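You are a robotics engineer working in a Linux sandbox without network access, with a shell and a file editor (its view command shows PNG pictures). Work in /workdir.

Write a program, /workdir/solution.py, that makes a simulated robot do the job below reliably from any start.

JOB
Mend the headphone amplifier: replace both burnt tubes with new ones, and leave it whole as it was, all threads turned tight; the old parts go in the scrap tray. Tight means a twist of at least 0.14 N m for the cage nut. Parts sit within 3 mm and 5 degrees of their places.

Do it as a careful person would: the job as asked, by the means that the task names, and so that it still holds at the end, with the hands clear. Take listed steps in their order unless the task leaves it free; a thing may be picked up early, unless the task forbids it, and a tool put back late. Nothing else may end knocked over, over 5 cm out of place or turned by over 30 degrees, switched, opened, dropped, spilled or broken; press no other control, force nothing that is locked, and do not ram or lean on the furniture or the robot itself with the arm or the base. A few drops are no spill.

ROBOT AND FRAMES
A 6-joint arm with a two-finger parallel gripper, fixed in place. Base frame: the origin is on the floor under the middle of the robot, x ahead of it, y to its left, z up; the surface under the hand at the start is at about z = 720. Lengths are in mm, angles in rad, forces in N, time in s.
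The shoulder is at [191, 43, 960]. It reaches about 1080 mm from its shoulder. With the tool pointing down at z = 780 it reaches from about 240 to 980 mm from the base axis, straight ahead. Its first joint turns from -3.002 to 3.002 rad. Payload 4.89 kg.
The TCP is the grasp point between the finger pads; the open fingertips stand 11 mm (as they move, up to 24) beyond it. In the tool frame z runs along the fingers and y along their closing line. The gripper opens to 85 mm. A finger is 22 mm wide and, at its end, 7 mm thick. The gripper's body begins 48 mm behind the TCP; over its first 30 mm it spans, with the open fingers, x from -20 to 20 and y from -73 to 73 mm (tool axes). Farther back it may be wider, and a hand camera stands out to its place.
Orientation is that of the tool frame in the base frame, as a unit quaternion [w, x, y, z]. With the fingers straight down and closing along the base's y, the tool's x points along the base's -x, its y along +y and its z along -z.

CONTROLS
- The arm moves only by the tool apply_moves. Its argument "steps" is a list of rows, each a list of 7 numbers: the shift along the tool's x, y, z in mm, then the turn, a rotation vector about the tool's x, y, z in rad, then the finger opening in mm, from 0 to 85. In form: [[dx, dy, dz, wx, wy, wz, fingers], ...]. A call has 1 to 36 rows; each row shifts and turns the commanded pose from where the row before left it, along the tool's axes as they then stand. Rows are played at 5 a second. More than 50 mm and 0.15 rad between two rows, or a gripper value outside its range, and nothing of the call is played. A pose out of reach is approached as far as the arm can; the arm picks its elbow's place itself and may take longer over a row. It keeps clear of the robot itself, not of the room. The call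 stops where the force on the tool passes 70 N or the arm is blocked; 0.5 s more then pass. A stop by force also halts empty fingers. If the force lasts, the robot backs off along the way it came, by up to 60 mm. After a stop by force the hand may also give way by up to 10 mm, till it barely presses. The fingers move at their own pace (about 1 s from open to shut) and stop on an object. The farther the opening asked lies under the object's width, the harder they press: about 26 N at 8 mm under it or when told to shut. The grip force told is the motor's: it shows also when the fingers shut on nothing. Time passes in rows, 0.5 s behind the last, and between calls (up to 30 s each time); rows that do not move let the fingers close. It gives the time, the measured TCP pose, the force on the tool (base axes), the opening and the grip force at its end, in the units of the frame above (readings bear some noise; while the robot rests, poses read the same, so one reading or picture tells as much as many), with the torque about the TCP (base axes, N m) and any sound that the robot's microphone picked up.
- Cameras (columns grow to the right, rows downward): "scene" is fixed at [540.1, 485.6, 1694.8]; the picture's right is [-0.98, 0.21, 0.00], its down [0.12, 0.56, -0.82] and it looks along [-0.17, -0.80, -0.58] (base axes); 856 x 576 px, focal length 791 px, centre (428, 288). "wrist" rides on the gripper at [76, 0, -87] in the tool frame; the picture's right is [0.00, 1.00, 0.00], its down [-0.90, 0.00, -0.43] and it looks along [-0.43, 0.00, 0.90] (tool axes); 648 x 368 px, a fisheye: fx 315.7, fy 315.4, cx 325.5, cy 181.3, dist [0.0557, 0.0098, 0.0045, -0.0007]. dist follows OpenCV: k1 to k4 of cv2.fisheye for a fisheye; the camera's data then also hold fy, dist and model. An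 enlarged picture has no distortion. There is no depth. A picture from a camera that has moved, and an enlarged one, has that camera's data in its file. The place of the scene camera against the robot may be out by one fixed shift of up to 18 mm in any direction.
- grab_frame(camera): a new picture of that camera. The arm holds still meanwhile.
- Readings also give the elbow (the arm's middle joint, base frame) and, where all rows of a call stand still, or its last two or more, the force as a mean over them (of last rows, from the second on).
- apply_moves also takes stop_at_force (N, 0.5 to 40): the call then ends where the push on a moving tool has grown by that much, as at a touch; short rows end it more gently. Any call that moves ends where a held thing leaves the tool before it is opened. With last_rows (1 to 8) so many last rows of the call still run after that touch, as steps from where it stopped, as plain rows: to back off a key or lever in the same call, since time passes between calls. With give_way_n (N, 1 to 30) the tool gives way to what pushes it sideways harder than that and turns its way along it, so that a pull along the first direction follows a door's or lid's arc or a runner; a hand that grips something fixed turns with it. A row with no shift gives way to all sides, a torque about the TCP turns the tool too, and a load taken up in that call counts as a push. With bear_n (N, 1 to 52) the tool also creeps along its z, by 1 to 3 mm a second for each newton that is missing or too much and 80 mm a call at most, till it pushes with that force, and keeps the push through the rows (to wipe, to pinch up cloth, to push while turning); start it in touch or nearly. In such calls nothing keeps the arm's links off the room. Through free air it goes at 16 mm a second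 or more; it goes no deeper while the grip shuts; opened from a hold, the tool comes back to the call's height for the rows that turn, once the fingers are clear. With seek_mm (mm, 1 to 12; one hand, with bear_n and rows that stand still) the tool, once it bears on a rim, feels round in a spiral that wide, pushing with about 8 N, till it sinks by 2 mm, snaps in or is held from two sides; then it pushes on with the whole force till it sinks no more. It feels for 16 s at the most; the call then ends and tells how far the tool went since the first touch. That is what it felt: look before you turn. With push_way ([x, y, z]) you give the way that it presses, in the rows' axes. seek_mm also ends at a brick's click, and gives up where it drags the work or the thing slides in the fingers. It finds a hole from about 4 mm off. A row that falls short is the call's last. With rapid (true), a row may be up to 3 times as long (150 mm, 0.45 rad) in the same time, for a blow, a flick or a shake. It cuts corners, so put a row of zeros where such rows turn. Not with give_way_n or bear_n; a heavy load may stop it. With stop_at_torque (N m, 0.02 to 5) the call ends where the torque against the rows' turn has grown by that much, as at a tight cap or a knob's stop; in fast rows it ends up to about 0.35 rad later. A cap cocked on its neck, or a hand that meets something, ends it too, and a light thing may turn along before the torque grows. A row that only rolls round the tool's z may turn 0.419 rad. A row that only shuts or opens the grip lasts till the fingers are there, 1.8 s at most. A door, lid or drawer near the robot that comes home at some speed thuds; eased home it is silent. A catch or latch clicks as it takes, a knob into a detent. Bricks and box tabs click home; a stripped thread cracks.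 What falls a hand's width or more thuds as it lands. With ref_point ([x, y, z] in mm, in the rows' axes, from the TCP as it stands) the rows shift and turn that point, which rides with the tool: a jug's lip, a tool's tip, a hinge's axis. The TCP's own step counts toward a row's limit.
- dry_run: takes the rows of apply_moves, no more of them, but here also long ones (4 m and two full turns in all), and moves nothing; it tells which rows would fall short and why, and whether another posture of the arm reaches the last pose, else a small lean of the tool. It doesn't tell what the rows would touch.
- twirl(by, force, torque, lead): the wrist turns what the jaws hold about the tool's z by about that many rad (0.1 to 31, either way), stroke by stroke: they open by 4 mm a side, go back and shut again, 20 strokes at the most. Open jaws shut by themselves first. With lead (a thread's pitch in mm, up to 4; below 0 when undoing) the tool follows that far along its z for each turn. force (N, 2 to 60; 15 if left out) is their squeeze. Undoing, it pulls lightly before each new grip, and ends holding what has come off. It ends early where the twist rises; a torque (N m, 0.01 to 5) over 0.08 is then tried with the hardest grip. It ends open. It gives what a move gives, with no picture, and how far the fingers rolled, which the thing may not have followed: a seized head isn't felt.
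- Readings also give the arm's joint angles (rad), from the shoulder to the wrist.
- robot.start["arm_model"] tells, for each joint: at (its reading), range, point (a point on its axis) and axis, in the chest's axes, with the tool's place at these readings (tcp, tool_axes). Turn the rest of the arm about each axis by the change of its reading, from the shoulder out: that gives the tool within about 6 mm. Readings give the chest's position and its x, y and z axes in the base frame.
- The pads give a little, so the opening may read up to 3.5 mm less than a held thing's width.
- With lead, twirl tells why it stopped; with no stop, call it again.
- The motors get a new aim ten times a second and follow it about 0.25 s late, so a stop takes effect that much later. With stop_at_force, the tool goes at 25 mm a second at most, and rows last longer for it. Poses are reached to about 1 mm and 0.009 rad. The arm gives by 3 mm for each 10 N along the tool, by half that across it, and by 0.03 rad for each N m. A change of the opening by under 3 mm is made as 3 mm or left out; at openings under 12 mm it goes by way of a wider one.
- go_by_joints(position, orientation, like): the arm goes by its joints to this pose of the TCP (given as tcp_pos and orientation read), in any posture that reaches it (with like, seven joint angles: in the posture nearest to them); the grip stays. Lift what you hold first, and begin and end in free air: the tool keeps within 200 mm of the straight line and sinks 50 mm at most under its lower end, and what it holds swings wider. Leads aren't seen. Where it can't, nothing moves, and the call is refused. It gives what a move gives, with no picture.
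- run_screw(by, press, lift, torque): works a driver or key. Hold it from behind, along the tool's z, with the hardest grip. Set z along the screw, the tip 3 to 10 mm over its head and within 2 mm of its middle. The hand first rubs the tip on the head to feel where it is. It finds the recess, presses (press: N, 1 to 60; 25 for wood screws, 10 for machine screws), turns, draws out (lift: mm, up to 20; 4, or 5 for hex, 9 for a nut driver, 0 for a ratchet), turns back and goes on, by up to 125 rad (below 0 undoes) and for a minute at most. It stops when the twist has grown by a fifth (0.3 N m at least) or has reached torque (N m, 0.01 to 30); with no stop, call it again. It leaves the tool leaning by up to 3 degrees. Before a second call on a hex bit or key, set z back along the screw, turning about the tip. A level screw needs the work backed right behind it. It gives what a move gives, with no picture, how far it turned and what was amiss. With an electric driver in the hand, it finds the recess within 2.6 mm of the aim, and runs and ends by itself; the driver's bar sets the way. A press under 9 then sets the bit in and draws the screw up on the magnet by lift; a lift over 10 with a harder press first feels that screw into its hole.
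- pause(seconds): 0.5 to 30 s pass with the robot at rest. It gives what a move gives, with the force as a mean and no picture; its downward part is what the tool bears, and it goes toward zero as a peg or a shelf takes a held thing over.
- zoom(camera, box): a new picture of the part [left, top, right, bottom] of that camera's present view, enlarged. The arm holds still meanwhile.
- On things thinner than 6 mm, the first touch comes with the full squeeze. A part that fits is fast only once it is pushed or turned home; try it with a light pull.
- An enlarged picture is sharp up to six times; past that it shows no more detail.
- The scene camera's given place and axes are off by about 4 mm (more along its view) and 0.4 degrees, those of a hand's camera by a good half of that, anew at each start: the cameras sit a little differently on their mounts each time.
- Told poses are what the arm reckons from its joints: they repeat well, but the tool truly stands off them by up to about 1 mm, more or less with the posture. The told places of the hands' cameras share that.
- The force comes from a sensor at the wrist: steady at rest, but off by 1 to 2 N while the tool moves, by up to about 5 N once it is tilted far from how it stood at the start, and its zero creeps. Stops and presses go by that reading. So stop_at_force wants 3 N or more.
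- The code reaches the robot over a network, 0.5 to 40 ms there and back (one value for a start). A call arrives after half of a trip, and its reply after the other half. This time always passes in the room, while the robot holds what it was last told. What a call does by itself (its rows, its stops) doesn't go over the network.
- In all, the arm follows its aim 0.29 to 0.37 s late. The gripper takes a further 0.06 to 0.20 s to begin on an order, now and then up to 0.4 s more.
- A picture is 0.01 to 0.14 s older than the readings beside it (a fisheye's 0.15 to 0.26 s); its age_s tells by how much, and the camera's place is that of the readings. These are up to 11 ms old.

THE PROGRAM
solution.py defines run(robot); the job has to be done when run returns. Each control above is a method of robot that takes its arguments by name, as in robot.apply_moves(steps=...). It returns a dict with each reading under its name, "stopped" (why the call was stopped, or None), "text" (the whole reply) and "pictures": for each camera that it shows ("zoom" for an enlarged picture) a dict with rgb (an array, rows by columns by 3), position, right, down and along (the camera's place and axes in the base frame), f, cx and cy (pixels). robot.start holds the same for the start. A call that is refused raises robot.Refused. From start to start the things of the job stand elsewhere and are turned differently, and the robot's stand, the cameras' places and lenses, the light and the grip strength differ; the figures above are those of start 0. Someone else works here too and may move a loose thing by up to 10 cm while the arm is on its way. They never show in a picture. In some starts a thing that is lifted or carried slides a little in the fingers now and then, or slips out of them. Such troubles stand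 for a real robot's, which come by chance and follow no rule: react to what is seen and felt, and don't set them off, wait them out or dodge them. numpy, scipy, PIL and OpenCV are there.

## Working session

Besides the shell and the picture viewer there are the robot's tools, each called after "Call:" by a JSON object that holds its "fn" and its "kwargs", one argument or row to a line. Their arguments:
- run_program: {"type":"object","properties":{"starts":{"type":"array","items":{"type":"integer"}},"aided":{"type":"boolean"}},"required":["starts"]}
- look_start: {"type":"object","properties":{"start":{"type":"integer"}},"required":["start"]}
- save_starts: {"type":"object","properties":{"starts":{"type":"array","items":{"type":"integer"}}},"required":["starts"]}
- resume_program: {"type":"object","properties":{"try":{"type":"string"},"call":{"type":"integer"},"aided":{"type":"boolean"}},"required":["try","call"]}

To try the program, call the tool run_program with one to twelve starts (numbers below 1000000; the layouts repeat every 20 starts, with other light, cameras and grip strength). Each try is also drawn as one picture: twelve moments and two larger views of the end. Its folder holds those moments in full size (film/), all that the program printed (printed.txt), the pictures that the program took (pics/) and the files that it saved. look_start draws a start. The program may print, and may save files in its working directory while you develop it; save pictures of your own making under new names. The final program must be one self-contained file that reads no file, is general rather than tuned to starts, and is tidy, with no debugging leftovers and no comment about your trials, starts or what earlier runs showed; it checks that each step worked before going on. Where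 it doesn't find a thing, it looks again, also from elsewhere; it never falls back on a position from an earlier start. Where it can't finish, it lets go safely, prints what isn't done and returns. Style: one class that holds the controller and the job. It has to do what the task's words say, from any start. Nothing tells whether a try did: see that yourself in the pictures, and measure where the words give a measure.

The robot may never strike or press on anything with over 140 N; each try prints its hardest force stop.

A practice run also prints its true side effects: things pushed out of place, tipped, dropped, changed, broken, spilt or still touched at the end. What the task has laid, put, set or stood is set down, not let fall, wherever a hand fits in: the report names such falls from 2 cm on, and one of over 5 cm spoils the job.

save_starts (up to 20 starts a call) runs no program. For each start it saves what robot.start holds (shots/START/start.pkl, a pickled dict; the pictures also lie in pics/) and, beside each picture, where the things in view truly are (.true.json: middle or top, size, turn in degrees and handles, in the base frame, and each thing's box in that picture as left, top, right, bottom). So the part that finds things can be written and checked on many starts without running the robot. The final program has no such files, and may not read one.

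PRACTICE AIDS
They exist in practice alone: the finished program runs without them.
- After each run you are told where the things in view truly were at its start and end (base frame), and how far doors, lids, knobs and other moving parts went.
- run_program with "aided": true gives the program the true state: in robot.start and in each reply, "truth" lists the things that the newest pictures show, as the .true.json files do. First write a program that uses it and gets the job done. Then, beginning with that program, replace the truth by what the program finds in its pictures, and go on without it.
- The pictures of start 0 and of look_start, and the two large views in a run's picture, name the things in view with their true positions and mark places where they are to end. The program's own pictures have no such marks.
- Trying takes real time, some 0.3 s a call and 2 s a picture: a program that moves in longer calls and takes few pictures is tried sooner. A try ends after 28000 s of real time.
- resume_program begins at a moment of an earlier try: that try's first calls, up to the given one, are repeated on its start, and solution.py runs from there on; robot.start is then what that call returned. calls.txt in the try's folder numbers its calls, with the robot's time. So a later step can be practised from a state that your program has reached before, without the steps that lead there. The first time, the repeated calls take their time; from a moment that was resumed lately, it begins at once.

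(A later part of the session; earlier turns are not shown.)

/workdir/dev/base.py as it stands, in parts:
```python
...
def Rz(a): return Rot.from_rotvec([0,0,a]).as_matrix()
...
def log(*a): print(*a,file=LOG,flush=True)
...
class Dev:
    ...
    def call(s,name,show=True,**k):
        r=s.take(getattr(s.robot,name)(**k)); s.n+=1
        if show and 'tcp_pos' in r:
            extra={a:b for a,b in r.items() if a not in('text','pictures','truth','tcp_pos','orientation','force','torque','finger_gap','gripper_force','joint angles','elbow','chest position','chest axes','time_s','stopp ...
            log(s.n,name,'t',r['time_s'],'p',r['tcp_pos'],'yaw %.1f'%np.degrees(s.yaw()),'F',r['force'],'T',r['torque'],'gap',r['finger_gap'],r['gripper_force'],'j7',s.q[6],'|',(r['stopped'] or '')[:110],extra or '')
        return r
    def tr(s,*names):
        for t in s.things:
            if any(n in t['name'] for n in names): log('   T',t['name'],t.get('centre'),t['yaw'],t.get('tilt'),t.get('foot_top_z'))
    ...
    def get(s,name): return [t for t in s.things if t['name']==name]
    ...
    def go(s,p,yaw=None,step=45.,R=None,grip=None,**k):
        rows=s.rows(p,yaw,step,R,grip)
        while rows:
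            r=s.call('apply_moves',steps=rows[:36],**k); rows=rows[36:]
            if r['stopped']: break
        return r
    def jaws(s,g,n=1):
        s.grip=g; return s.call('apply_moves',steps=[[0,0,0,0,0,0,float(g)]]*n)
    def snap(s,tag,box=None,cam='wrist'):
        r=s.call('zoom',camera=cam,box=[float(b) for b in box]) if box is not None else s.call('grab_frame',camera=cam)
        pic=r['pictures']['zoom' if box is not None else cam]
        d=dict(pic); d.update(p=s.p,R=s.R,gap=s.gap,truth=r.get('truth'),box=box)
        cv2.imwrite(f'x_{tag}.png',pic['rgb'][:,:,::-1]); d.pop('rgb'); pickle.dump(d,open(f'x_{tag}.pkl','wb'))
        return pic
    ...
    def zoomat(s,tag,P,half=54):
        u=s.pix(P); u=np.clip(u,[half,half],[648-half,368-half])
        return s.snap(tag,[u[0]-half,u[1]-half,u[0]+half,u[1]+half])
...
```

View /tmp/a.png

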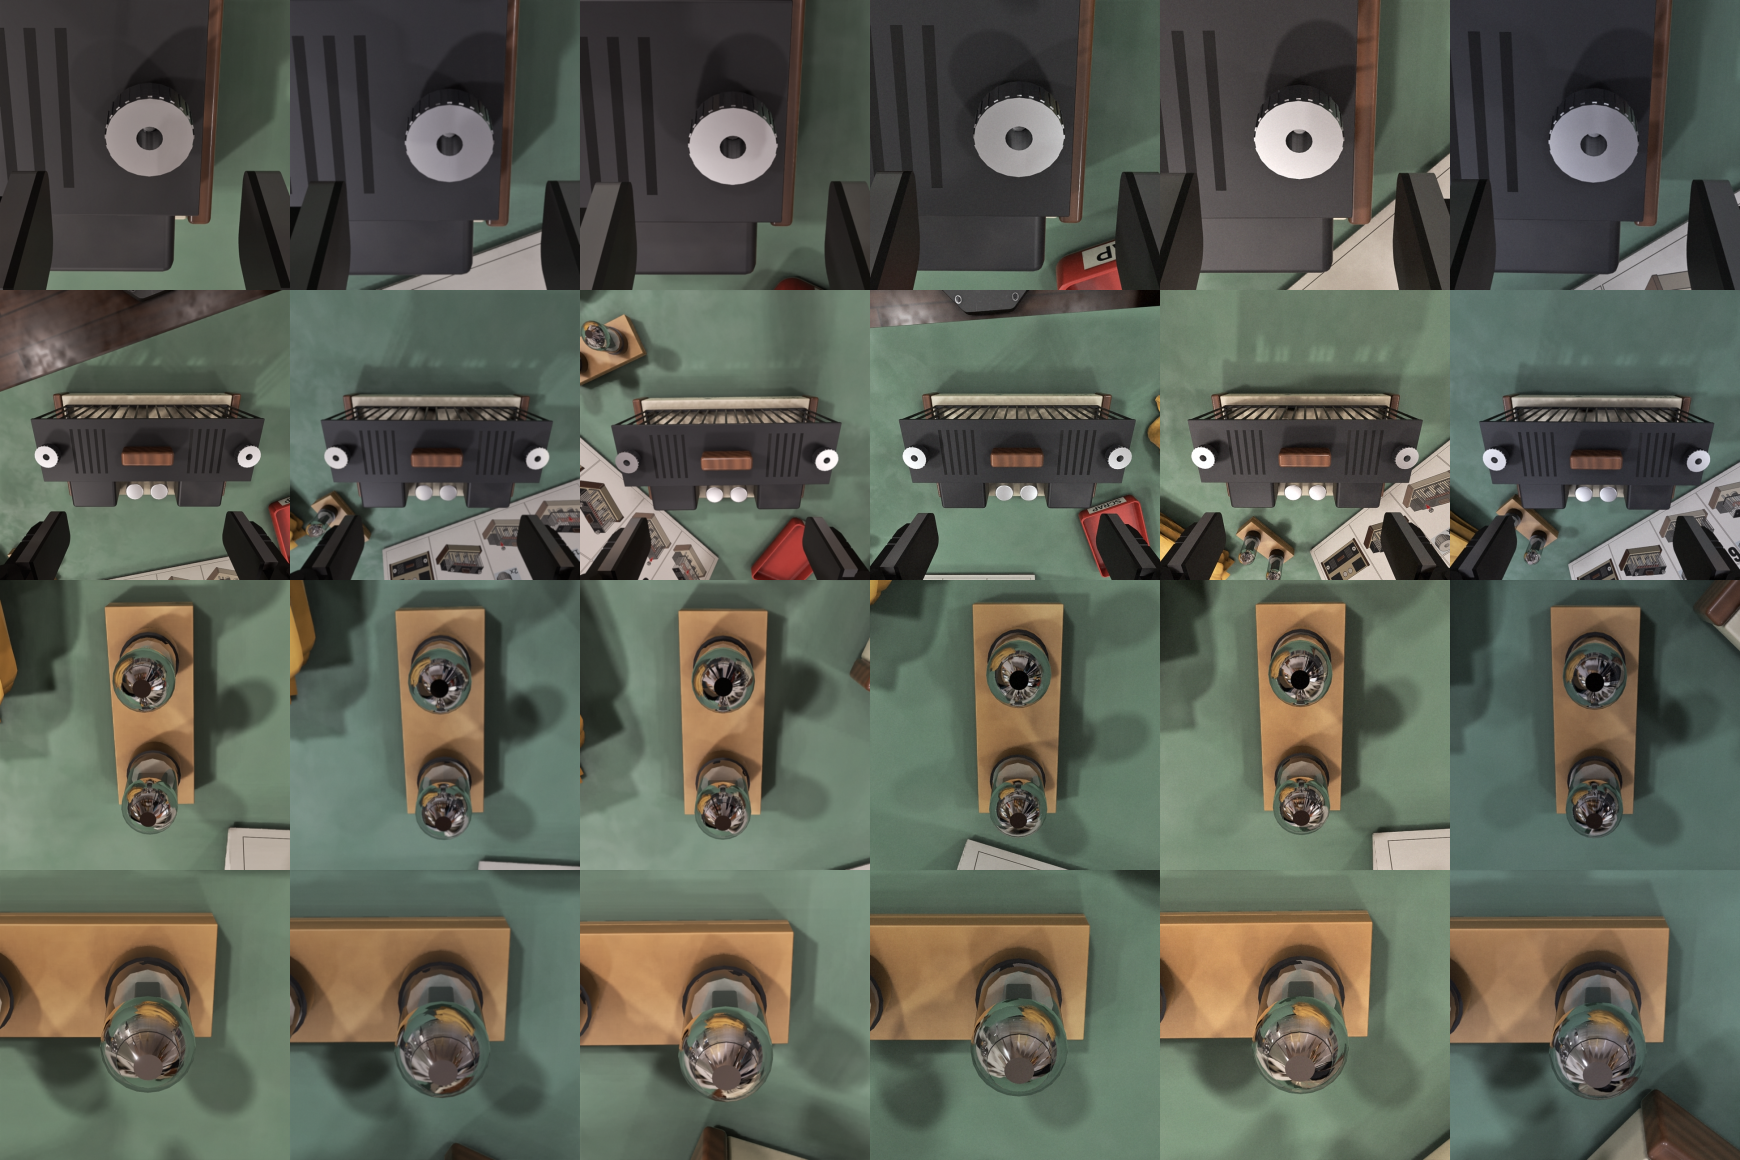

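```bash
cd /workdir; cat > dev/e5.py <<'EOF'
class D2(Dev):
    def __init__(s,robot):
        super().__init__(robot); s.off=np.zeros(3)
    def fine(s,p,yaw=None,n=3,tol=.45):
        for i in range(n):
            if np.linalg.norm((s.p-p)[:2])<tol and abs(s.p[2]-p[2])<1: break
            s.go(p,yaw)
    def dz(s,d,step=45.,show=True,**k):
        n=int(np.ceil(abs(d)/step)); return s.call('apply_moves',show=show,steps=[[0,0,-d/n,0,0,0,float(s.grip)]]*n,**k)
    def roll(s,a,lead=0,g=None,rate=.419):
        n=int(np.ceil(abs(a)/rate)); g=s.grip if g is None else g
        return [[0,0,float(lead*a/n/2/np.pi),0,0,float(a/n),float(g)]]*n
def run(robot):
    d=D2(robot); seed=int(abs(robot.start['pictures']['wrist']['rgb'].sum()))%100000; rng=np.random.default_rng(seed)
    cage=np.array([646.4,39.4]); ay=np.radians(-74.4)
    A=lambda x,y,z: np.array([cage[0],cage[1],0])+Rz(ay)@[x,y,z]
    Z=np.array([0,0,1.]); still=lambda g,n=1:[[0,0,0,0,0,0,float(g)]]*n
    def tol(name,home,above,depth,force=6,eps=(3,2,1.4,.8)):
        yaw=d.yaw()
        for e in eps:
            a=rng.uniform(0,6.3); P=home+[e*np.cos(a),e*np.sin(a),above]
            d.go(P,yaw); p0=d.p.copy()
            r=d.dz(-(above-depth),step=2,show=False,stop_at_force=force)
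            log('TOL',name,'off',np.round(d.R.T@(p0-home),1)[:2],'|%.1f|'%np.linalg.norm((p0-home)[:2]),'end',np.round(d.R.T@(d.p-home),1),'F',r['force'],'T',r['torque'],bool(r['stopped']),r.get('heard'))
            d.dz(home[2]+above-d.p[2],step=10,show=False)
    def park(P,h,g):
        d.go([P[0],P[1],d.p[2]]); d.go([P[0],P[1],h+6]); d.dz(-14,step=2,stop_at_force=4); q=(d.p.copy(),d.yaw()); d.jaws(g); d.dz(60); return q
    def fetch(q,g,tag,h=60):
        d.go([*q[0][:2],d.p[2]],q[1],grip=g); d.go(q[0]+h*Z); d.zoomat(tag,q[0]+[0,0,-15],110); d.go(q[0]+15*Z); d.fine(q[0]+15*Z); d.dz(q[0][2]+.5-d.p[2],step=10); e=d.R.T@(q[0]-d.p); d.jaws(0); return e
    spots=dict(n0=A(130,-100,0),n1=A(60,-90,0),c0=A(-10,-90,0),c1=A(-80,-90,0),cage=A(330,-110,0),ret=A(-230,-100,0))
    spots['cage']=np.array([505.,-215.,0]); spots['n0']=A(50,-90,0); spots['n1']=A(0,-90,0); spots['c0']=A(-50,-90,0); spots['c1']=A(-100,-90,0)
    home={}; parked={}
    d.go(A(99,0,960),ay+np.pi/2,grip=32)
    for k,sx in enumerate((1,-1)):
        d.go(A(99*sx,0,960),ay+np.pi/2,grip=32); d.go(A(99*sx,0,925)); d.fine(A(99*sx,0,925)); d.dz(903.5-d.p[2],step=10,stop_at_force=6)
        for i in range(10):
            back=2.93-d.q[6]
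            r=d.call('apply_moves',steps=still(30)+d.roll(back,g=30)+still(30,2)+still(0)+d.roll(-5.86,1.,0)+[[0,0,-1.5,0,0,0,0]]+still(0,2))
            d.tr('nut')
            if i>3 and r['mean force'][2]>-1.5: break
            d.grip=0; d.dz(-1.5,show=False)
        d.grip=0; home[f'n{k}']=(d.p-1.5*Z,d.yaw())
        d.dz(22,step=5,stop_at_force=8); d.zoomat(f'nutin{k}',d.p+[0,0,-28],60); d.tr('nut')
        if k==0: tol('nut',home['n0'][0],8,-5,4)
        d.go([*d.p[:2],940]); d.go([*spots[f'n{k}'][:2],940],ay+np.pi/2); parked[f'n{k}']=park(spots[f'n{k}'],748,36); d.go([*d.p[:2],950])
    d.go(A(0,0,960),ay,grip=36); d.zoomat('cagetop',A(0,0,877),150); d.go(A(0,0,925)); d.fine(A(0,0,925)); d.dz(903-d.p[2],step=10,stop_at_force=6); d.jaws(0); home['cage']=(d.p.copy(),d.yaw())
    d.dz(20,step=4,stop_at_force=15); d.snap('cagein'); d.snap('cageinz',[200,0,450,250]); d.snap('cageinz2',[290,300,360,368])
    tol('cage',home['cage'][0],16,-2)
    d.dz(1040-d.p[2],step=10,stop_at_force=15); d.snap('cagehigh'); d.go([*spots['cage'][:2],1040],np.radians(-90)); parked['cage']=park(spots['cage'],857,36); d.dz(60); d.tr('cage')
    d.go(A(0,0,1000),ay+np.pi/2,grip=85); d.snap('open',[150,30,500,230])
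    for k,sx in enumerate((1,-1)):
        d.go(A(70*sx,0,925),ay,grip=30); d.zoomat(f'capon{k}',A(70*sx,0,865),70); d.go(A(70*sx,0,900)); d.fine(A(70*sx,0,900)); d.dz(879-d.p[2],step=10,stop_at_force=6); d.jaws(0); home[f'c{k}']=(d.p.copy(),d.yaw())
        d.dz(32,step=4,stop_at_force=30); d.zoomat(f'capin{k}',d.p+[0,0,-28],60)
        if k==0: tol('cap',home['c0'][0],16,3,4)
        d.go([*d.p[:2],930]); d.go([*spots[f'c{k}'][:2],930],ay+np.pi/2); parked[f'c{k}']=park(spots[f'c{k}'],746,30); d.go([*d.p[:2],930])
    d.go(A(0,0,940),ay,grip=50); d.snap('reton',[200,0,450,300]); d.go(A(0,0,890)); d.fine(A(0,0,890)); d.dz(865-d.p[2],step=10,stop_at_force=6); d.jaws(0); home['ret']=(d.p.copy(),d.yaw())
    d.dz(28,step=4,stop_at_force=15); d.snap('retin'); d.snap('retinz',[200,0,450,250])
    tol('ret',home['ret'][0],23,-1)
    d.go([*d.p[:2],930]); parked['ret']=park(spots['ret'],744,50); d.go([*d.p[:2],950])
    for k,sx in enumerate((1,-1)):
        d.go(A(32*sx,0,950),ay,grip=48); d.go(A(32*sx,0,900)); d.zoomat(f'burnton{k}',A(32*sx,0,820),100); d.fine(A(32*sx,0,900)); d.dz(830-d.p[2],step=20,stop_at_force=6); d.jaws(0); home[f't{k}']=(d.p.copy(),d.yaw())
        d.dz(35,step=4,stop_at_force=30); d.zoomat(f'burntin{k}',d.p+[0,0,-25],110)
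        if k==0: tol('tube',home['t0'][0],16,3,4,eps=(4,3,2,1.4,.8))
        d.go([*d.p[:2],970]); P=np.array([768.,290,0])+Rz(np.radians(-86))@[0,35*sx,0]
        d.go([*P[:2],970],np.radians(4)); park(P,788,48); d.dz(60); d.zoomat(f'tray{k}',P+[0,0,740],110); d.tr('burnt'); d.go([*d.p[:2],970])
    d.go(A(0,0,1000),ay+np.pi/2,grip=85); d.snap('empty',[150,30,500,230])
    for k,P in enumerate((np.array([740.,-256,0]),np.array([806.,-258,0]))):
        d.go(P+[0,0,950],np.radians(-2),grip=48); d.go(P+[0,0,870]); d.zoomat(f'newon{k}',P+[0,0,780],100); d.fine(P+[0,0,870]); d.dz(793-d.p[2],step=20,stop_at_force=6); d.jaws(0)
        d.dz(35,step=5,stop_at_force=30); d.zoomat(f'newin{k}',d.p+[0,0,-25],110); d.go([*d.p[:2],970])
        H=A(32*(1,-1)[k],0,830); d.go([*H[:2],970],ay); d.go(H+35*Z); d.zoomat(f'newin2{k}',d.p+[0,0,-35],110); d.go(H+15*Z); d.fine(H+15*Z)
        d.dz(-18,step=2,stop_at_force=4); d.tr('new')
        if d.p[2]>836: d.call('apply_moves',steps=still(0,2),bear_n=20,seek_mm=4); log(d.last['text'])
        for i in range(10):
            r=d.dz(-1)
            if r['force'][2]>22: break
        d.dz(4); d.tr('new'); d.jaws(48); d.dz(60);d.zoomat(f'newseat{k}',H,110); d.dz(60); d.tr('new')
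    e=fetch(parked['ret'],50,'retpark',110); d.dz(930-d.p[2]); H=home['ret'][0]; d.go([*H[:2],930],home['ret'][1]); H=H-d.R@(e*[1,0,0]); d.go(H+25*Z); d.fine(H+25*Z); d.dz(-32,step=2,stop_at_force=6); d.tr('ret'); d.jaws(50); d.dz(70); d.tr('ret')
    for k in (0,1):
        e=fetch(parked[f'c{k}'],30,f'cappark{k}'); d.dz(930-d.p[2]); H=home[f'c{k}'][0]; d.go([*H[:2],930],ay); H=H-d.R@(e*[1,0,0]); d.go(H+17*Z); d.fine(H+17*Z); d.dz(-20,step=2,stop_at_force=4)
        if d.p[2]>H[2]+7: d.call('apply_moves',steps=still(0,2),bear_n=15,seek_mm=3); log(d.last['text'])
        for i in range(10):
            r=d.dz(-1)
            if r['force'][2]>18: break
        d.dz(4); d.jaws(30); d.dz(60); d.tr('cap')
    d.dz(960-d.p[2]); e=fetch(parked['cage'],36,'cagepark',100); d.dz(1040-d.p[2]); H=home['cage'][0]; d.go([*H[:2],1040],home['cage'][1]); H=H-d.R@(e*[1,0,0]); d.go(H+18*Z,step=10,stop_at_force=8); d.fine(H+18*Z); d.dz(-24,step=2,stop_at_force=7); d.tr('cage'); d.jaws(36); d.dz(60); d.tr('cage')
    for k,sx in enumerate((1,-1)):
        e=fetch(parked[f'n{k}'],36,f'nutpark{k}'); d.dz(940-d.p[2]); d.go(A(99*sx,0,940),ay+np.pi/2); d.call('apply_moves',steps=d.roll(-2.93-d.q[6])); H=A(99*sx,0,922)-d.R@(e*[1,0,0]); d.go(H); d.fine(H)
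        d.dz(-20,step=2,stop_at_force=4); d.tr('nut')
        r=d.call('apply_moves',steps=d.roll(5.86,1.,0,rate=.3)+still(0,2),bear_n=4); d.tr('nut')
        r=d.call('apply_moves',steps=[[0,0,-2.5,0,0,0,0]]+still(0,2)); d.dz(-1.5)
        for i in range(4):
            r=d.call('apply_moves',steps=still(30)+d.roll(-2.93-d.q[6],g=30)+still(30,2)+still(0)+d.roll(5.86,1.,0)+still(0,2)); d.tr('nut')
        if k==0:
            done=False
            for i in range(3):
                d.call('apply_moves',steps=still(30)+d.roll(-2.93-d.q[6],g=30)+still(30,2)+still(0))
                r=d.call('apply_moves',steps=d.roll(5.76,1.,0,rate=.16),stop_at_torque=.06); d.tr('nut')
                if r['stopped']: break
            for i in range(12):
                if d.q[6]>2.9: d.call('apply_moves',steps=still(30)+d.roll(-2,g=30)+still(30,2)+still(0))
                r=d.call('apply_moves',steps=d.roll(.08,1.,0)+still(0,2))
                if abs(r['torque'][2])>.4 or r.get('heard'): break
        else:
            r=d.call('twirl',by=15,force=15,torque=.22,lead=1.); log(r['text'])
        d.jaws(36); d.dz(50); d.tr('nut'); d.zoomat(f'nutdone{k}',A(99*sx,0,890),70)
    d.dz(100)
EOF
cat dev/base.py dev/e5.py > solution.py; python3 -c "import ast;ast.parse(open('/workdir/solution.py').read())"
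```

```text
(no output)
```

Call:
{"fn": "run_program", "kwargs": {
  "starts": [19,39,59,79],
  "aided": true
}}

```text
start 19: the program ran to its end; ended at 778 s after 432 calls; force stops 0; side effects: none; picture: runs/007_start19/film.png
truly, at the start (base frame, mm): headphone amplifier middle [679.0, 49.0, 802.0], turned -74.0 degrees; tube cage middle [646.0, 39.0, 833.0], turned -74.0 degrees; new tube middle [740.0, -256.0, 770.0], turned -92.0 degrees; new tube middle [806.0, -258.0, 770.0], turned -92.0 degrees; cage nut middle [620.0, 135.0, 885.0], turned -74.0 degrees; cage nut middle [673.0, -56.0, 885.0], turned -74.0 degrees; burnt tube middle [638.0, 70.0, 807.0], turned -74.0 degrees; burnt tube middle [655.0, 9.0, 807.0], turned -74.0 degrees; scrap tray top [768.0, 290.0, 724.0], turned -86.0 degrees
truly, at the end (base frame, mm): headphone amplifier middle [679.0, 49.0, 802.0], turned -74.0 degrees; tube cage middle [646.0, 39.0, 833.0], turned -75.0 degrees; new tube middle [654.0, 9.0, 807.0], turned -165.0 degrees; new tube middle [637.0, 70.0, 807.0], turned -165.0 degrees; cage nut middle [619.0, 135.0, 885.0], turned 99.0 degrees; cage nut middle [672.0, -56.0, 885.0], turned 83.0 degrees; burnt tube middle [732.0, 288.0, 764.0], turned 4.0 degrees; burnt tube middle [803.0, 292.0, 764.0], turned 4.0 degrees; scrap tray top [768.0, 290.0, 724.0], turned -86.0 degrees; scrap tray middle [768.0, 290.0, 734.0], turned -86.0 degrees; tour t-shirt middle [620.0, 462.0, 757.0], its own corners (two of the hem, then the upper outer ends) [[610.0, 378.0, 722.0], [593.0, 470.0, 722.0], [721.0, 479.0, 721.0], [545.0, 405.0, 721.0]], the middle of its top edge [689.0, 550.0, 727.0], 17% lying open

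start 39: the program ran to its end; ended at 764 s after 425 calls; force stops 0; side effects: none; picture: runs/007_start39/film.png
truly, at the start (base frame, mm): headphone amplifier middle [679.0, 49.0, 802.0], turned -74.0 degrees; tube retainer middle [646.0, 39.0, 848.0], turned -74.0 degrees; tube cage middle [646.0, 39.0, 833.0], turned -74.0 degrees; new tube middle [740.0, -256.0, 770.0], turned -92.0 degrees; new tube middle [806.0, -258.0, 770.0], turned -92.0 degrees; cage nut middle [620.0, 135.0, 885.0], turned -74.0 degrees; cage nut middle [673.0, -56.0, 885.0], turned -74.0 degrees; burnt tube middle [638.0, 70.0, 807.0], turned -74.0 degrees; burnt tube middle [655.0, 9.0, 807.0], turned -74.0 degrees
truly, at the end (base frame, mm): headphone amplifier middle [678.0, 49.0, 802.0], turned -75.0 degrees; tube retainer middle [646.0, 40.0, 848.0], turned -75.0 degrees; tube cage middle [646.0, 40.0, 833.0], turned -75.0 degrees; new tube middle [654.0, 9.0, 807.0], turned -164.0 degrees; new tube middle [637.0, 70.0, 807.0], turned -164.0 degrees; cage nut middle [619.0, 135.0, 885.0], turned 98.0 degrees; cage nut middle [672.0, -56.0, 885.0], turned 87.0 degrees; burnt tube middle [733.0, 287.0, 764.0], turned 3.0 degrees; burnt tube middle [803.0, 293.0, 764.0], turned 4.0 degrees; scrap tray top [768.0, 290.0, 724.0], turned -86.0 degrees; scrap tray middle [768.0, 290.0, 734.0], turned -86.0 degrees; tour t-shirt middle [620.0, 462.0, 757.0], its own corners (two of the hem, then the upper outer ends) [[610.0, 378.0, 722.0], [593.0, 470.0, 722.0], [721.0, 479.0, 721.0], [545.0, 405.0, 721.0]], the middle of its top edge [689.0, 550.0, 727.0], 17% lying open

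start 59: the program ran to its end; ended at 791 s after 430 calls; force stops 0; side effects: none; picture: runs/007_start59/film.png
truly, at the start (base frame, mm): headphone amplifier middle [679.0, 49.0, 802.0], turned -74.0 degrees; tube retainer middle [646.0, 39.0, 848.0], turned -74.0 degrees; tube cage middle [646.0, 39.0, 833.0], turned -74.0 degrees; new tube middle [740.0, -256.0, 770.0], turned -92.0 degrees; new tube middle [806.0, -258.0, 770.0], turned -92.0 degrees; cage nut middle [620.0, 135.0, 885.0], turned -74.0 degrees; cage nut middle [673.0, -56.0, 885.0], turned -74.0 degrees; burnt tube middle [638.0, 70.0, 807.0], turned -74.0 degrees; burnt tube middle [655.0, 9.0, 807.0], turned -74.0 degrees; scrap tray top [768.0, 290.0, 724.0], turned -86.0 degrees; folded tour t-shirt middle [681.0, -441.0, 772.0], turned -90.0 degrees; folded tour t-shirt middle [677.0, -439.0, 751.0], turned -89.0 degrees
truly, at the end (base frame, mm): headphone amplifier middle [679.0, 48.0, 802.0], turned -75.0 degrees; tube cage middle [646.0, 40.0, 833.0], turned -74.0 degrees; new tube middle [654.0, 8.0, 807.0], turned -165.0 degrees; new tube middle [637.0, 70.0, 807.0], turned -165.0 degrees; cage nut middle [620.0, 135.0, 885.0], turned 98.0 degrees; cage nut middle [672.0, -56.0, 885.0], turned 82.0 degrees; burnt tube middle [733.0, 287.0, 764.0], turned 4.0 degrees; burnt tube middle [802.0, 294.0, 764.0], turned -2.0 degrees; scrap tray top [768.0, 290.0, 724.0], turned -86.0 degrees; scrap tray middle [768.0, 290.0, 734.0], turned -86.0 degrees; tour t-shirt middle [620.0, 462.0, 757.0], its own corners (two of the hem, then the upper outer ends) [[610.0, 378.0, 722.0], [593.0, 470.0, 722.0], [721.0, 479.0, 721.0], [545.0, 405.0, 721.0]],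 the middle of its top edge [689.0, 550.0, 727.0], 17% lying open

start 79: the program ran to its end; ended at 779 s after 426 calls; force stops 0; side effects: none; picture: runs/007_start79/film.png
truly, at the start (base frame, mm): headphone amplifier middle [679.0, 49.0, 802.0], turned -74.0 degrees; tube retainer middle [646.0, 39.0, 848.0], turned -74.0 degrees; tube cage middle [646.0, 39.0, 833.0], turned -74.0 degrees; new tube middle [740.0, -256.0, 770.0], turned -92.0 degrees; new tube middle [806.0, -258.0, 770.0], turned -92.0 degrees; cage nut middle [620.0, 135.0, 885.0], turned -74.0 degrees; cage nut middle [673.0, -56.0, 885.0], turned -74.0 degrees; burnt tube middle [638.0, 70.0, 807.0], turned -74.0 degrees; burnt tube middle [655.0, 9.0, 807.0], turned -74.0 degrees; scrap tray top [768.0, 290.0, 724.0], turned -86.0 degrees
truly, at the end (base frame, mm): headphone amplifier middle [679.0, 48.0, 802.0], turned -74.0 degrees; tube retainer middle [646.0, 40.0, 848.0], turned -74.0 degrees; tube cage middle [647.0, 39.0, 833.0], turned -74.0 degrees; new tube middle [655.0, 8.0, 807.0], turned -164.0 degrees; new tube middle [638.0, 70.0, 807.0], turned -164.0 degrees; cage nut middle [620.0, 135.0, 885.0], turned 98.0 degrees; cage nut middle [673.0, -56.0, 885.0], turned 93.0 degrees; burnt tube middle [733.0, 289.0, 764.0], turned 4.0 degrees; burnt tube middle [803.0, 292.0, 764.0], turned 3.0 degrees; scrap tray top [768.0, 290.0, 724.0], turned -86.0 degrees; scrap tray middle [768.0, 290.0, 734.0], turned -86.0 degrees; tour t-shirt middle [620.0, 462.0, 757.0], its own corners (two of the hem, then the upper outer ends) [[610.0, 378.0, 722.0], [593.0, 470.0, 722.0], [721.0, 479.0, 721.0], [545.0, 405.0, 721.0]], the middle of its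 top edge [689.0, 550.0, 727.0], 17% lying open
```

```bash
cd /workdir; grep -h TOL runs/007*/log.txt | sort -k2,2 -s | cut -c5-140
```

```text
cage off [ 2.5 -0. ] |2.5| end [  3.1  -0.7 -11.3] F [0.2, -0.6, -1.4] T [0.0, -0.03, 0.03] True None
cage off [ 0.3 -1.8] |1.7| end [-0.  -1.  -0.7] F [2.0, -0.3, -1.6] T [-0.07, 0.04, 0.12] True None
cage off [-0.3 -0.8] |0.8| end [-0.3 -0.5  0. ] F [-0.1, -0.4, 3.3] T [0.11, 0.08, 0.05] False None
cage off [-0.8  0.9] |1.2| end [ -1.    1.1 -10.5] F [0.5, -0.3, -2.4] T [0.05, 0.04, 0.0] True None
cage off [0.9 3.3] |3.4| end [  0.7   3.9 -10.9] F [0.0, -0.6, -2.2] T [0.08, -0.02, 0.01] True None
cage off [ 1.7 -0.9] |1.9| end [  1.1  -0.7 -10.4] F [-0.1, -0.7, -2.0] T [0.05, -0.03, 0.01] True None
cage off [ 1.1 -0.8] |1.4| end [ 0.7 -0.6 -0.2] F [-0.5, -0.2, -1.0] T [-0.1, -0.12, 0.01] True None
cage off [ 0.9 -0.6] |1.1| end [ 0.9  0.1 -0.1] F [-0.5, -0.1, -2.0] T [0.01, -0.09, 0.01] True None
cage off [ 1.4 -1.6] |2.1| end [  0.7  -1.3 -10.2] F [0.0, 0.1, -1.8] T [-0.07, -0.06, 0.01] True None
cage off [ 0.3 -2.2] |2.3| end [ 0.2 -2.4 -8.2] F [0.7, -1.8, -2.5] T [0.03, -0.03, 0.0] True None
cage off [ 0.8 -1.2] |1.6| end [ 0.5 -1.2 -0.5] F [0.7, -0.2, 0.0] T [-0.18, -0.02, 0.03] True None
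cage off [ 0.4 -0.9] |1.0| end [ 0.8 -0.8  0.2] F [0.2, -0.4, -1.5] T [0.03, 0.0, 0.0] True None
cage off [-2.6  0.8] |2.7| end [ -2.7   1.3 -10.8] F [-0.4, -0.6, -2.2] T [0.09, -0.06, -0.01] True None
cage off [-1.8  0.8] |2.0| end [ -2.3   1.  -10.8] F [-0.5, -0.1, -2.1] T [0.01, -0.1, -0.01] True None
cage off [0.6 1.6] |1.8| end [  0.2   1.4 -10.7] F [-0.4, -0.3, -2.3] T [0.05, -0.08, -0.02] True None
cage off [1.1 0.9] |1.5| end [ 0.8 -0.1 -0.1] F [0.2, -0.4, -2.1] T [0.05, -0.01, -0.01] True None
cap off [-3.   2.2] |3.7| end [-2.8  2.  -9.5] F [0.8, -0.1, 1.8] T [0.0, 0.06, 0.03] True None
cap off [1.5 1.2] |1.9| end [ 1.1  1.7 -9.5] F [0.5, 0.0, 1.9] T [-0.04, 0.05, 0.01] True None
cap off [-1.2 -0.4] |1.3| end [-1.6  0.1 -9.5] F [0.7, -0.2, 1.1] T [0.0, 0.07, 0.02] True None
cap off [0.7 1. ] |1.3| end [ 0.4  0.4 -8.3] F [-0.4, -1.2, -0.2] T [-0.01, 0.18, 0.01] True None
cap off [-2.8  0.9] |3.0| end [-2.8  0.9 -9.3] F [-0.2, -0.1, 1.1] T [0.0, -0.03, 0.01] True None
cap off [-2.1  1.5] |2.6| end [-1.9  1.5 -9.3] F [0.4, -0.4, 1.6] T [0.03, 0.02, 0.01] True None
cap off [-0.6  1.4] |1.5| end [-0.6  1.3 -9.5] F [0.3, -0.5, 1.5] T [0.06, 0.03, 0.02] True None
cap off [-0.  -1.1] |1.0| end [ 0.1 -0.8 -3. ] F [0.4, -0.3, 0.9] T [0.06, 0.01, 0.0] False None
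cap off [-2.6 -0.4] |2.6| end [-2.6 -0.4 -9.5] F [0.7, 0.1, 1.7] T [-0.03, 0.0, 0.01] True None
cap off [-2.6 -0.7] |2.6| end [-2.6 -0.5 -9.5] F [0.0, 0.0, 1.8] T [-0.01, -0.04, 0.0] True None
cap off [1.  1.8] |2.1| end [ 0.8  1.9 -9.8] F [0.2, 0.4, 1.5] T [-0.07, -0.02, 0.0] True None
cap off [-0.7 -0.4] |0.8| end [-0.5 -0.  -2.9] F [-0.1, 0.8, 1.6] T [0.03, -0.05, 0.03] False None
cap off [1.2 2.9] |3.1| end [ 0.9  3.  -9.5] F [0.1, -0.6, 0.7] T [0.07, -0.02, 0.0] True None
cap off [-1.4 -0.7] |1.6| end [-1.6 -0.9 -9.5] F [-0.1, 0.0, 1.1] T [0.02, -0.05, 0.0] True None
cap off [-0.6  0.4] |0.7| end [-0.   0.4 -2.9] F [-0.8, -0.1, 0.2] T [0.06, 0.04, -0.01] False None
cap off [0.8 0.9] |1.2| end [ 0.2  0.5 -8.4] F [-1.0, -1.6, -0.8] T [0.01, 0.03, -0.02] True None
nut off [-3.1  0.6] |3.2| end [-3.2  0.6  0. ] F [0.6, -0.2, 0.7] T [0.01, 0.06, 0.0] True None
nut off [ 1.8 -0.8] |2.0| end [ 1.6 -0.4  0.9] F [0.2, -0.4, 0.6] T [0.02, 0.08, 0.02] True None
nut off [-0.5  2.2] |2.3| end [ 0.1  2.1 -0.1] F [0.6, -0.1, 0.8] T [-0.01, 0.06, 0.02] True None
nut off [ 0.2 -0.6] |0.6| end [0.7 0.2 0.9] F [0.3, -0.6, 0.6] T [-0.04, 0.01, 0.04] True None
nut off [0.5 3.3] |3.3| end [ 0.4  3.3 -0.2] F [-0.1, -0.1, 0.6] T [0.0, 0.0, 0.02] True None
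nut off [2.2 0.4] |2.3| end [ 2.5  0.6 -0.1] F [-0.4, -0.4, 0.7] T [0.04, -0.07, 0.0] True None
nut off [-0.9  0.1] |0.9| end [-0.5  0.3  0.8] F [0.1, -0.2, 1.0] T [-0.03, -0.01, -0.01] True None
nut off [-0.7  0.4] |0.8| end [-0.3  0.7  0.6] F [-0.4, -0.2, 0.6] T [-0.01, -0.05, 0.0] True None
nut off [-1.1  3. ] |3.2| end [-1.   2.9  0.1] F [0.3, -0.1, 0.6] T [-0.01, 0.01, -0.01] True None
nut off [ 0.4 -2.5] |2.5| end [ 0.1 -2.3  0. ] F [0.2, 0.1, 1.5] T [-0.03, 0.0, 0.0] True None
nut off [0.9 1.7] |2.0| end [0.8 0.2 0.8] F [3.2, 2.8, -2.5] T [-0.01, -0.09, 0.02] True None
nut off [-0.5  0.5] |0.7| end [0.2 0.3 0.8] F [0.7, -0.5, 0.4] T [0.06, 0.05, 0.01] True None
nut off [3.5 0.3] |3.4| end [ 3.4  0.  -0.5] F [0.3, -0.2, 1.1] T [0.02, 0.03, -0.01] True None
nut off [0.  1.8] |1.8| end [-0.3  0.6 -0.3] F [1.6, 1.9, -0.4] T [-0.08, 0.0, 0.0] True None
nut off [-0.9  1.8] |2.1| end [-0.7  0.5 -0.2] F [1.7, 0.7, -0.8] T [-0.06, 0.06, 0.02] True None
nut off [-0.2 -0.7] |0.7| end [ 0.4  0.5 -1.2] F [-2.1, -2.0, 0.6] T [-0.06, 0.03, 0.01] True None
ret off [ 1.5 -1.9] |2.4| end [  1.6  -2.2 -18. ] F [0.7, -0.4, 0.6] T [0.1, 0.1, 0.0] True None
ret off [ 1.9 -1.3] |2.3| end [  1.7  -1.  -17.8] F [0.7, -0.2, 0.7] T [0.13, 0.1, 0.0] True None
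ret off [-0.8 -1. ] |1.3| end [-0.4 -0.8 -0.1] F [0.6, 0.4, 2.9] T [-0.11, 0.1, 0.04] False None
ret off [ 0.8 -0.5] |0.9| end [ 0.2 -0.2  0.2] F [0.0, -0.8, 4.9] T [0.18, 0.1, 0.02] False None
ret off [-1.4 -3.4] |3.7| end [ -1.2  -3.6 -18.1] F [-0.5, -0.1, 0.9] T [0.08, -0.04, 0.0] True None
ret off [ 0.7 -2.4] |2.5| end [  0.7  -2.4 -17.8] F [0.1, -0.7, 0.7] T [0.12, 0.01, -0.01] True None
ret off [-0.5  0.3] |0.6| end [ -0.6  -0.1 -17. ] F [-1.2, 0.0, 0.1] T [-0.04, 0.0, -0.07] True None
ret off [-1.3 -0.3] |1.4| end [-0.8 -0.3  0.2] F [-0.5, 0.1, 4.5] T [0.18, 0.09, 0.09] False None
ret off [-2.3  1.9] |3.0| end [ -2.3   2.  -17.9] F [0.2, 0.6, 0.9] T [-0.14, -0.06, 0.03] True None
ret off [-1.4 -1.4] |2.1| end [ -0.7  -1.2 -16.7] F [0.9, 1.9, -0.6] T [-0.03, 0.0, -0.06] True None
ret off [ 0.9 -1.1] |1.3| end [ 1.  -0.9  0.1] F [-0.2, 1.0, 3.4] T [0.07, 0.01, 0.0] False None
ret off [ 1.  -0.2] |1.0| end [ 1.1 -0.2 -0.1] F [-0.3, -0.2, 3.7] T [0.16, 0.11, 0.06] False None
ret off [-0.3 -3.3] |3.5| end [ -0.2  -3.2 -17.9] F [0.4, -0.4, 0.0] T [0.06, 0.03, -0.02] True None
ret off [ 0.4 -2.5] |2.6| end [  0.4  -2.4 -17.8] F [0.0, 0.0, 0.9] T [0.04, -0.04, -0.01] True None
ret off [ 0.9 -0.3] |0.9| end [ 0.7 -0.2  0.2] F [0.0, -0.4, 2.0] T [0.13, 0.03, 0.01] False None
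ret off [-0.8 -0.1] |0.8| end [-0.6 -0.1  0. ] F [-0.3, -0.7, 3.4] T [0.23, 0.02, -0.02] False None
tube off [0.8 3.8] |3.8| end [ 0.9  3.6 -9.8] F [0.9, -0.5, 0.9] T [0.01, 0.09, 0.02] True None
tube off [-2.3 -1.6] |2.8| end [-2.3 -1.6 -9.7] F [0.5, -0.2, 0.3] T [0.0, 0.06, 0.02] True None
tube off [ 1.2 -1.7] |2.1| end [ 1.2 -1.4 -9.6] F [0.8, -0.2, 0.9] T [0.0, 0.12, 0.02] True None
tube off [-1.7 -0.5] |1.8| end [-0.7 -0.2 -2.9] F [0.8, 1.0, 0.2] T [0.07, 0.1, 0.02] False None
tube off [-0.1 -0.1] |0.1| end [-0.2 -0.1 -2.6] F [0.5, -0.4, 0.0] T [0.05, 0.07, 0.02] False None
tube off [-1.1 -3.5] |3.8| end [-1.4 -3.1 -9.9] F [-0.3, 0.0, 0.8] T [0.01, -0.03, 0.0] True None
tube off [2.4 0.9] |2.5| end [ 2.8  0.7 -9.7] F [0.1, -0.2, 0.1] T [0.02, 0.02, 0.02] True None
tube off [-0.9  2.1] |2.2| end [-0.8  2.2 -9.5] F [0.5, -0.3, 0.2] T [0.02, 0.07, 0.01] True None
tube off [0.9 1.5] |1.8| end [ 1.   1.6 -9.6] F [-0.2, -0.7, 0.5] T [0.08, -0.02, 0.01] True None
tube off [ 0.6 -0.5] |0.9| end [ 0.5 -0.5 -2.9] F [0.5, -1.4, 0.1] T [0.03, -0.06, 0.01] False None
tube off [2.9 2.3] |3.7| end [  3.    2.2 -10. ] F [0.2, -0.5, 1.1] T [0.08, -0.01, 0.02] True None
tube off [-0.  -2.5] |2.4| end [ -0.4  -2.4 -10. ] F [0.4, 0.3, 0.9] T [-0.04, 0.02, 0.01] True None
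tube off [0.2 2.2] |2.2| end [  0.3   1.9 -10.1] F [0.0, -0.1, 1.1] T [0.0, -0.04, 0.02] True None
tube off [-1.9  0.9] |2.0| end [ -1.6   0.8 -10.1] F [0.1, 0.1, 1.2] T [-0.03, -0.03, 0.01] True None
tube off [ 0.1 -0.8] |0.7| end [ 0.1 -0.5 -3.1] F [0.9, 0.0, 0.7] T [-0.01, 0.02, 0.01] False None
tube off [-1.1  4. ] |4.2| end [-1.2  4.2 -9.7] F [0.0, -0.7, 0.5] T [0.09, -0.04, 0.0] True None
tube off [-3.2  0.2] |3.2| end [-3.  -0.  -9.8] F [0.0, -0.6, 0.3] T [0.07, -0.01, -0.01] True None
tube off [1.2 0.5] |1.4| end [ 0.7  0.1 -8.2] F [-0.5, -0.8, -0.6] T [0.06, -0.03, -0.01] True None
tube off [-0.2 -1.5] |1.5| end [-0.1 -0.6 -2.4] F [2.4, 0.2, -0.6] T [0.04, -0.16, -0.02] False None
tube off [0.9 0. ] |0.9| end [ 0.4  0.3 -2.7] F [-0.4, -0.9, -0.2] T [0.01, -0.01, -0.01] False None
```

```bash
cd /workdir
f(){ grep -v -E "^(chest|elbow|joint|orientation|tcp_pos|time_s|torque|force|finger|TOL)" $1 | sed -e 's/apply_moves//; s/the force on the tool changed.*/FORCE/; s/mean force/mf/; s/ t [0-9.]* p / /' | cut -c1-170; }; f runs/007_start39/log.txt > /tmp/l; grep -n "T cage nut" /tmp/l | head -1; sed -n 4,30p /tmp/l | grep -v "135.0, 885" | head -19; echo ...; grep -B7 -A2 "click" /tmp/l | grep -v "   T" | sed -n '1,10p;23,32p'; grep -h heard runs/007*/log.txt | sed 's/.*heard//' | sort | uniq -c
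```

```text
6:   T cage nut [620.0, 135.0, 885.0] -74.0 0 [877.0, 892.0]
4  [673.3, -56.0, 903.0] yaw 15.5 F [-0.3, 0.0, 0.6] T [-0.01, -0.03, 0.01] gap 31.6 0.1 j7 -0.581 |  
5  [673.4, -55.9, 904.4] yaw 150.5 F [0.0, 0.7, -4.4] T [0.1, 0.01, 0.01] gap 20.4 31.3 j7 -2.934 |  {'mf': [0.31, 0.15, -4.26]}
   T cage nut [673.0, -56.0, 886.0] -98.0 0 [878.0, 893.0]
7  [673.2, -55.9, 905.4] yaw 149.9 F [0.0, 0.2, -3.3] T [-0.04, -0.02, 0.02] gap 22.0 31.7 j7 -2.927 |  {'mf': [0.25, 0.04, -2.96]}
   T cage nut [673.0, -56.0, 887.0] -123.0 0 [879.0, 894.0]
9  [673.3, -55.8, 908.4] yaw 150.1 F [0.3, 0.0, -5.6] T [-0.01, 0.01, 0.01] gap 20.4 32.3 j7 -2.93 |  {'mf': [0.78, -0.15, -5.27]}
   T cage nut [673.0, -56.0, 888.0] -142.0 0 [880.0, 895.0]
11  [673.1, -55.6, 908.5] yaw 150.2 F [-0.3, -0.1, -2.8] T [-0.01, -0.01, 0.02] gap 22.0 31.6 j7 -2.932 |  {'mf': [-0.05, -0.19, -2.63]}
   T cage nut [673.0, -56.0, 889.0] -167.0 0 [881.0, 896.0]
13  [673.4, -56.0, 910.7] yaw 150.1 F [-0.1, 0.5, -3.7] T [-0.03, -0.04, 0.02] gap 20.4 32.4 j7 -2.93 |  {'mf': [0.21, 0.2, -3.39]}
   T cage nut [673.0, -56.0, 890.0] 172.0 0 [882.0, 897.0]
15  [673.3, -55.8, 912.8] yaw 150.0 F [-0.6, -0.1, -2.6] T [0.04, -0.11, 0.01] gap 22.0 32.1 j7 -2.927 |  {'mf': [-0.03, 0.05, -2.55]}
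   T cage nut [673.0, -56.0, 890.0] 148.0 0 [883.0, 898.0]
17  [673.2, -55.6, 914.6] yaw 150.2 F [-0.5, -0.4, -0.4] T [0.03, -0.08, -0.01] gap 20.4 31.7 j7 -2.93 |  {'mf': [-0.24, -0.31, -0.33]}
   T cage nut [673.0, -56.0, 893.0] 128.0 0 [886.0, 901.0]
18  [673.0, -55.5, 936.8] yaw 150.2 F [-0.1, -0.4, -0.5] T [0.05, -0.01, -0.01] gap 20.4 31.8 j7 -2.929 |  
   T cage nut [673.0, -56.0, 915.0] 128.0 0 [908.0, 923.0]
20  [672.0, -58.7, 921.0] yaw 150.2 F [-0.3, -0.3, 0.2] T [0.04, -0.01, 0.02] gap 20.4 31.4 j7 -2.936 |  
23  [674.9, -57.1, 920.8] yaw 150.2 F [-0.7, -0.3, 0.3] T [0.03, -0.11, -0.01] gap 20.4 32.1 j7 -2.936 |  
...
     16 ': 'pop'}
     16 ': 'snap'}
```

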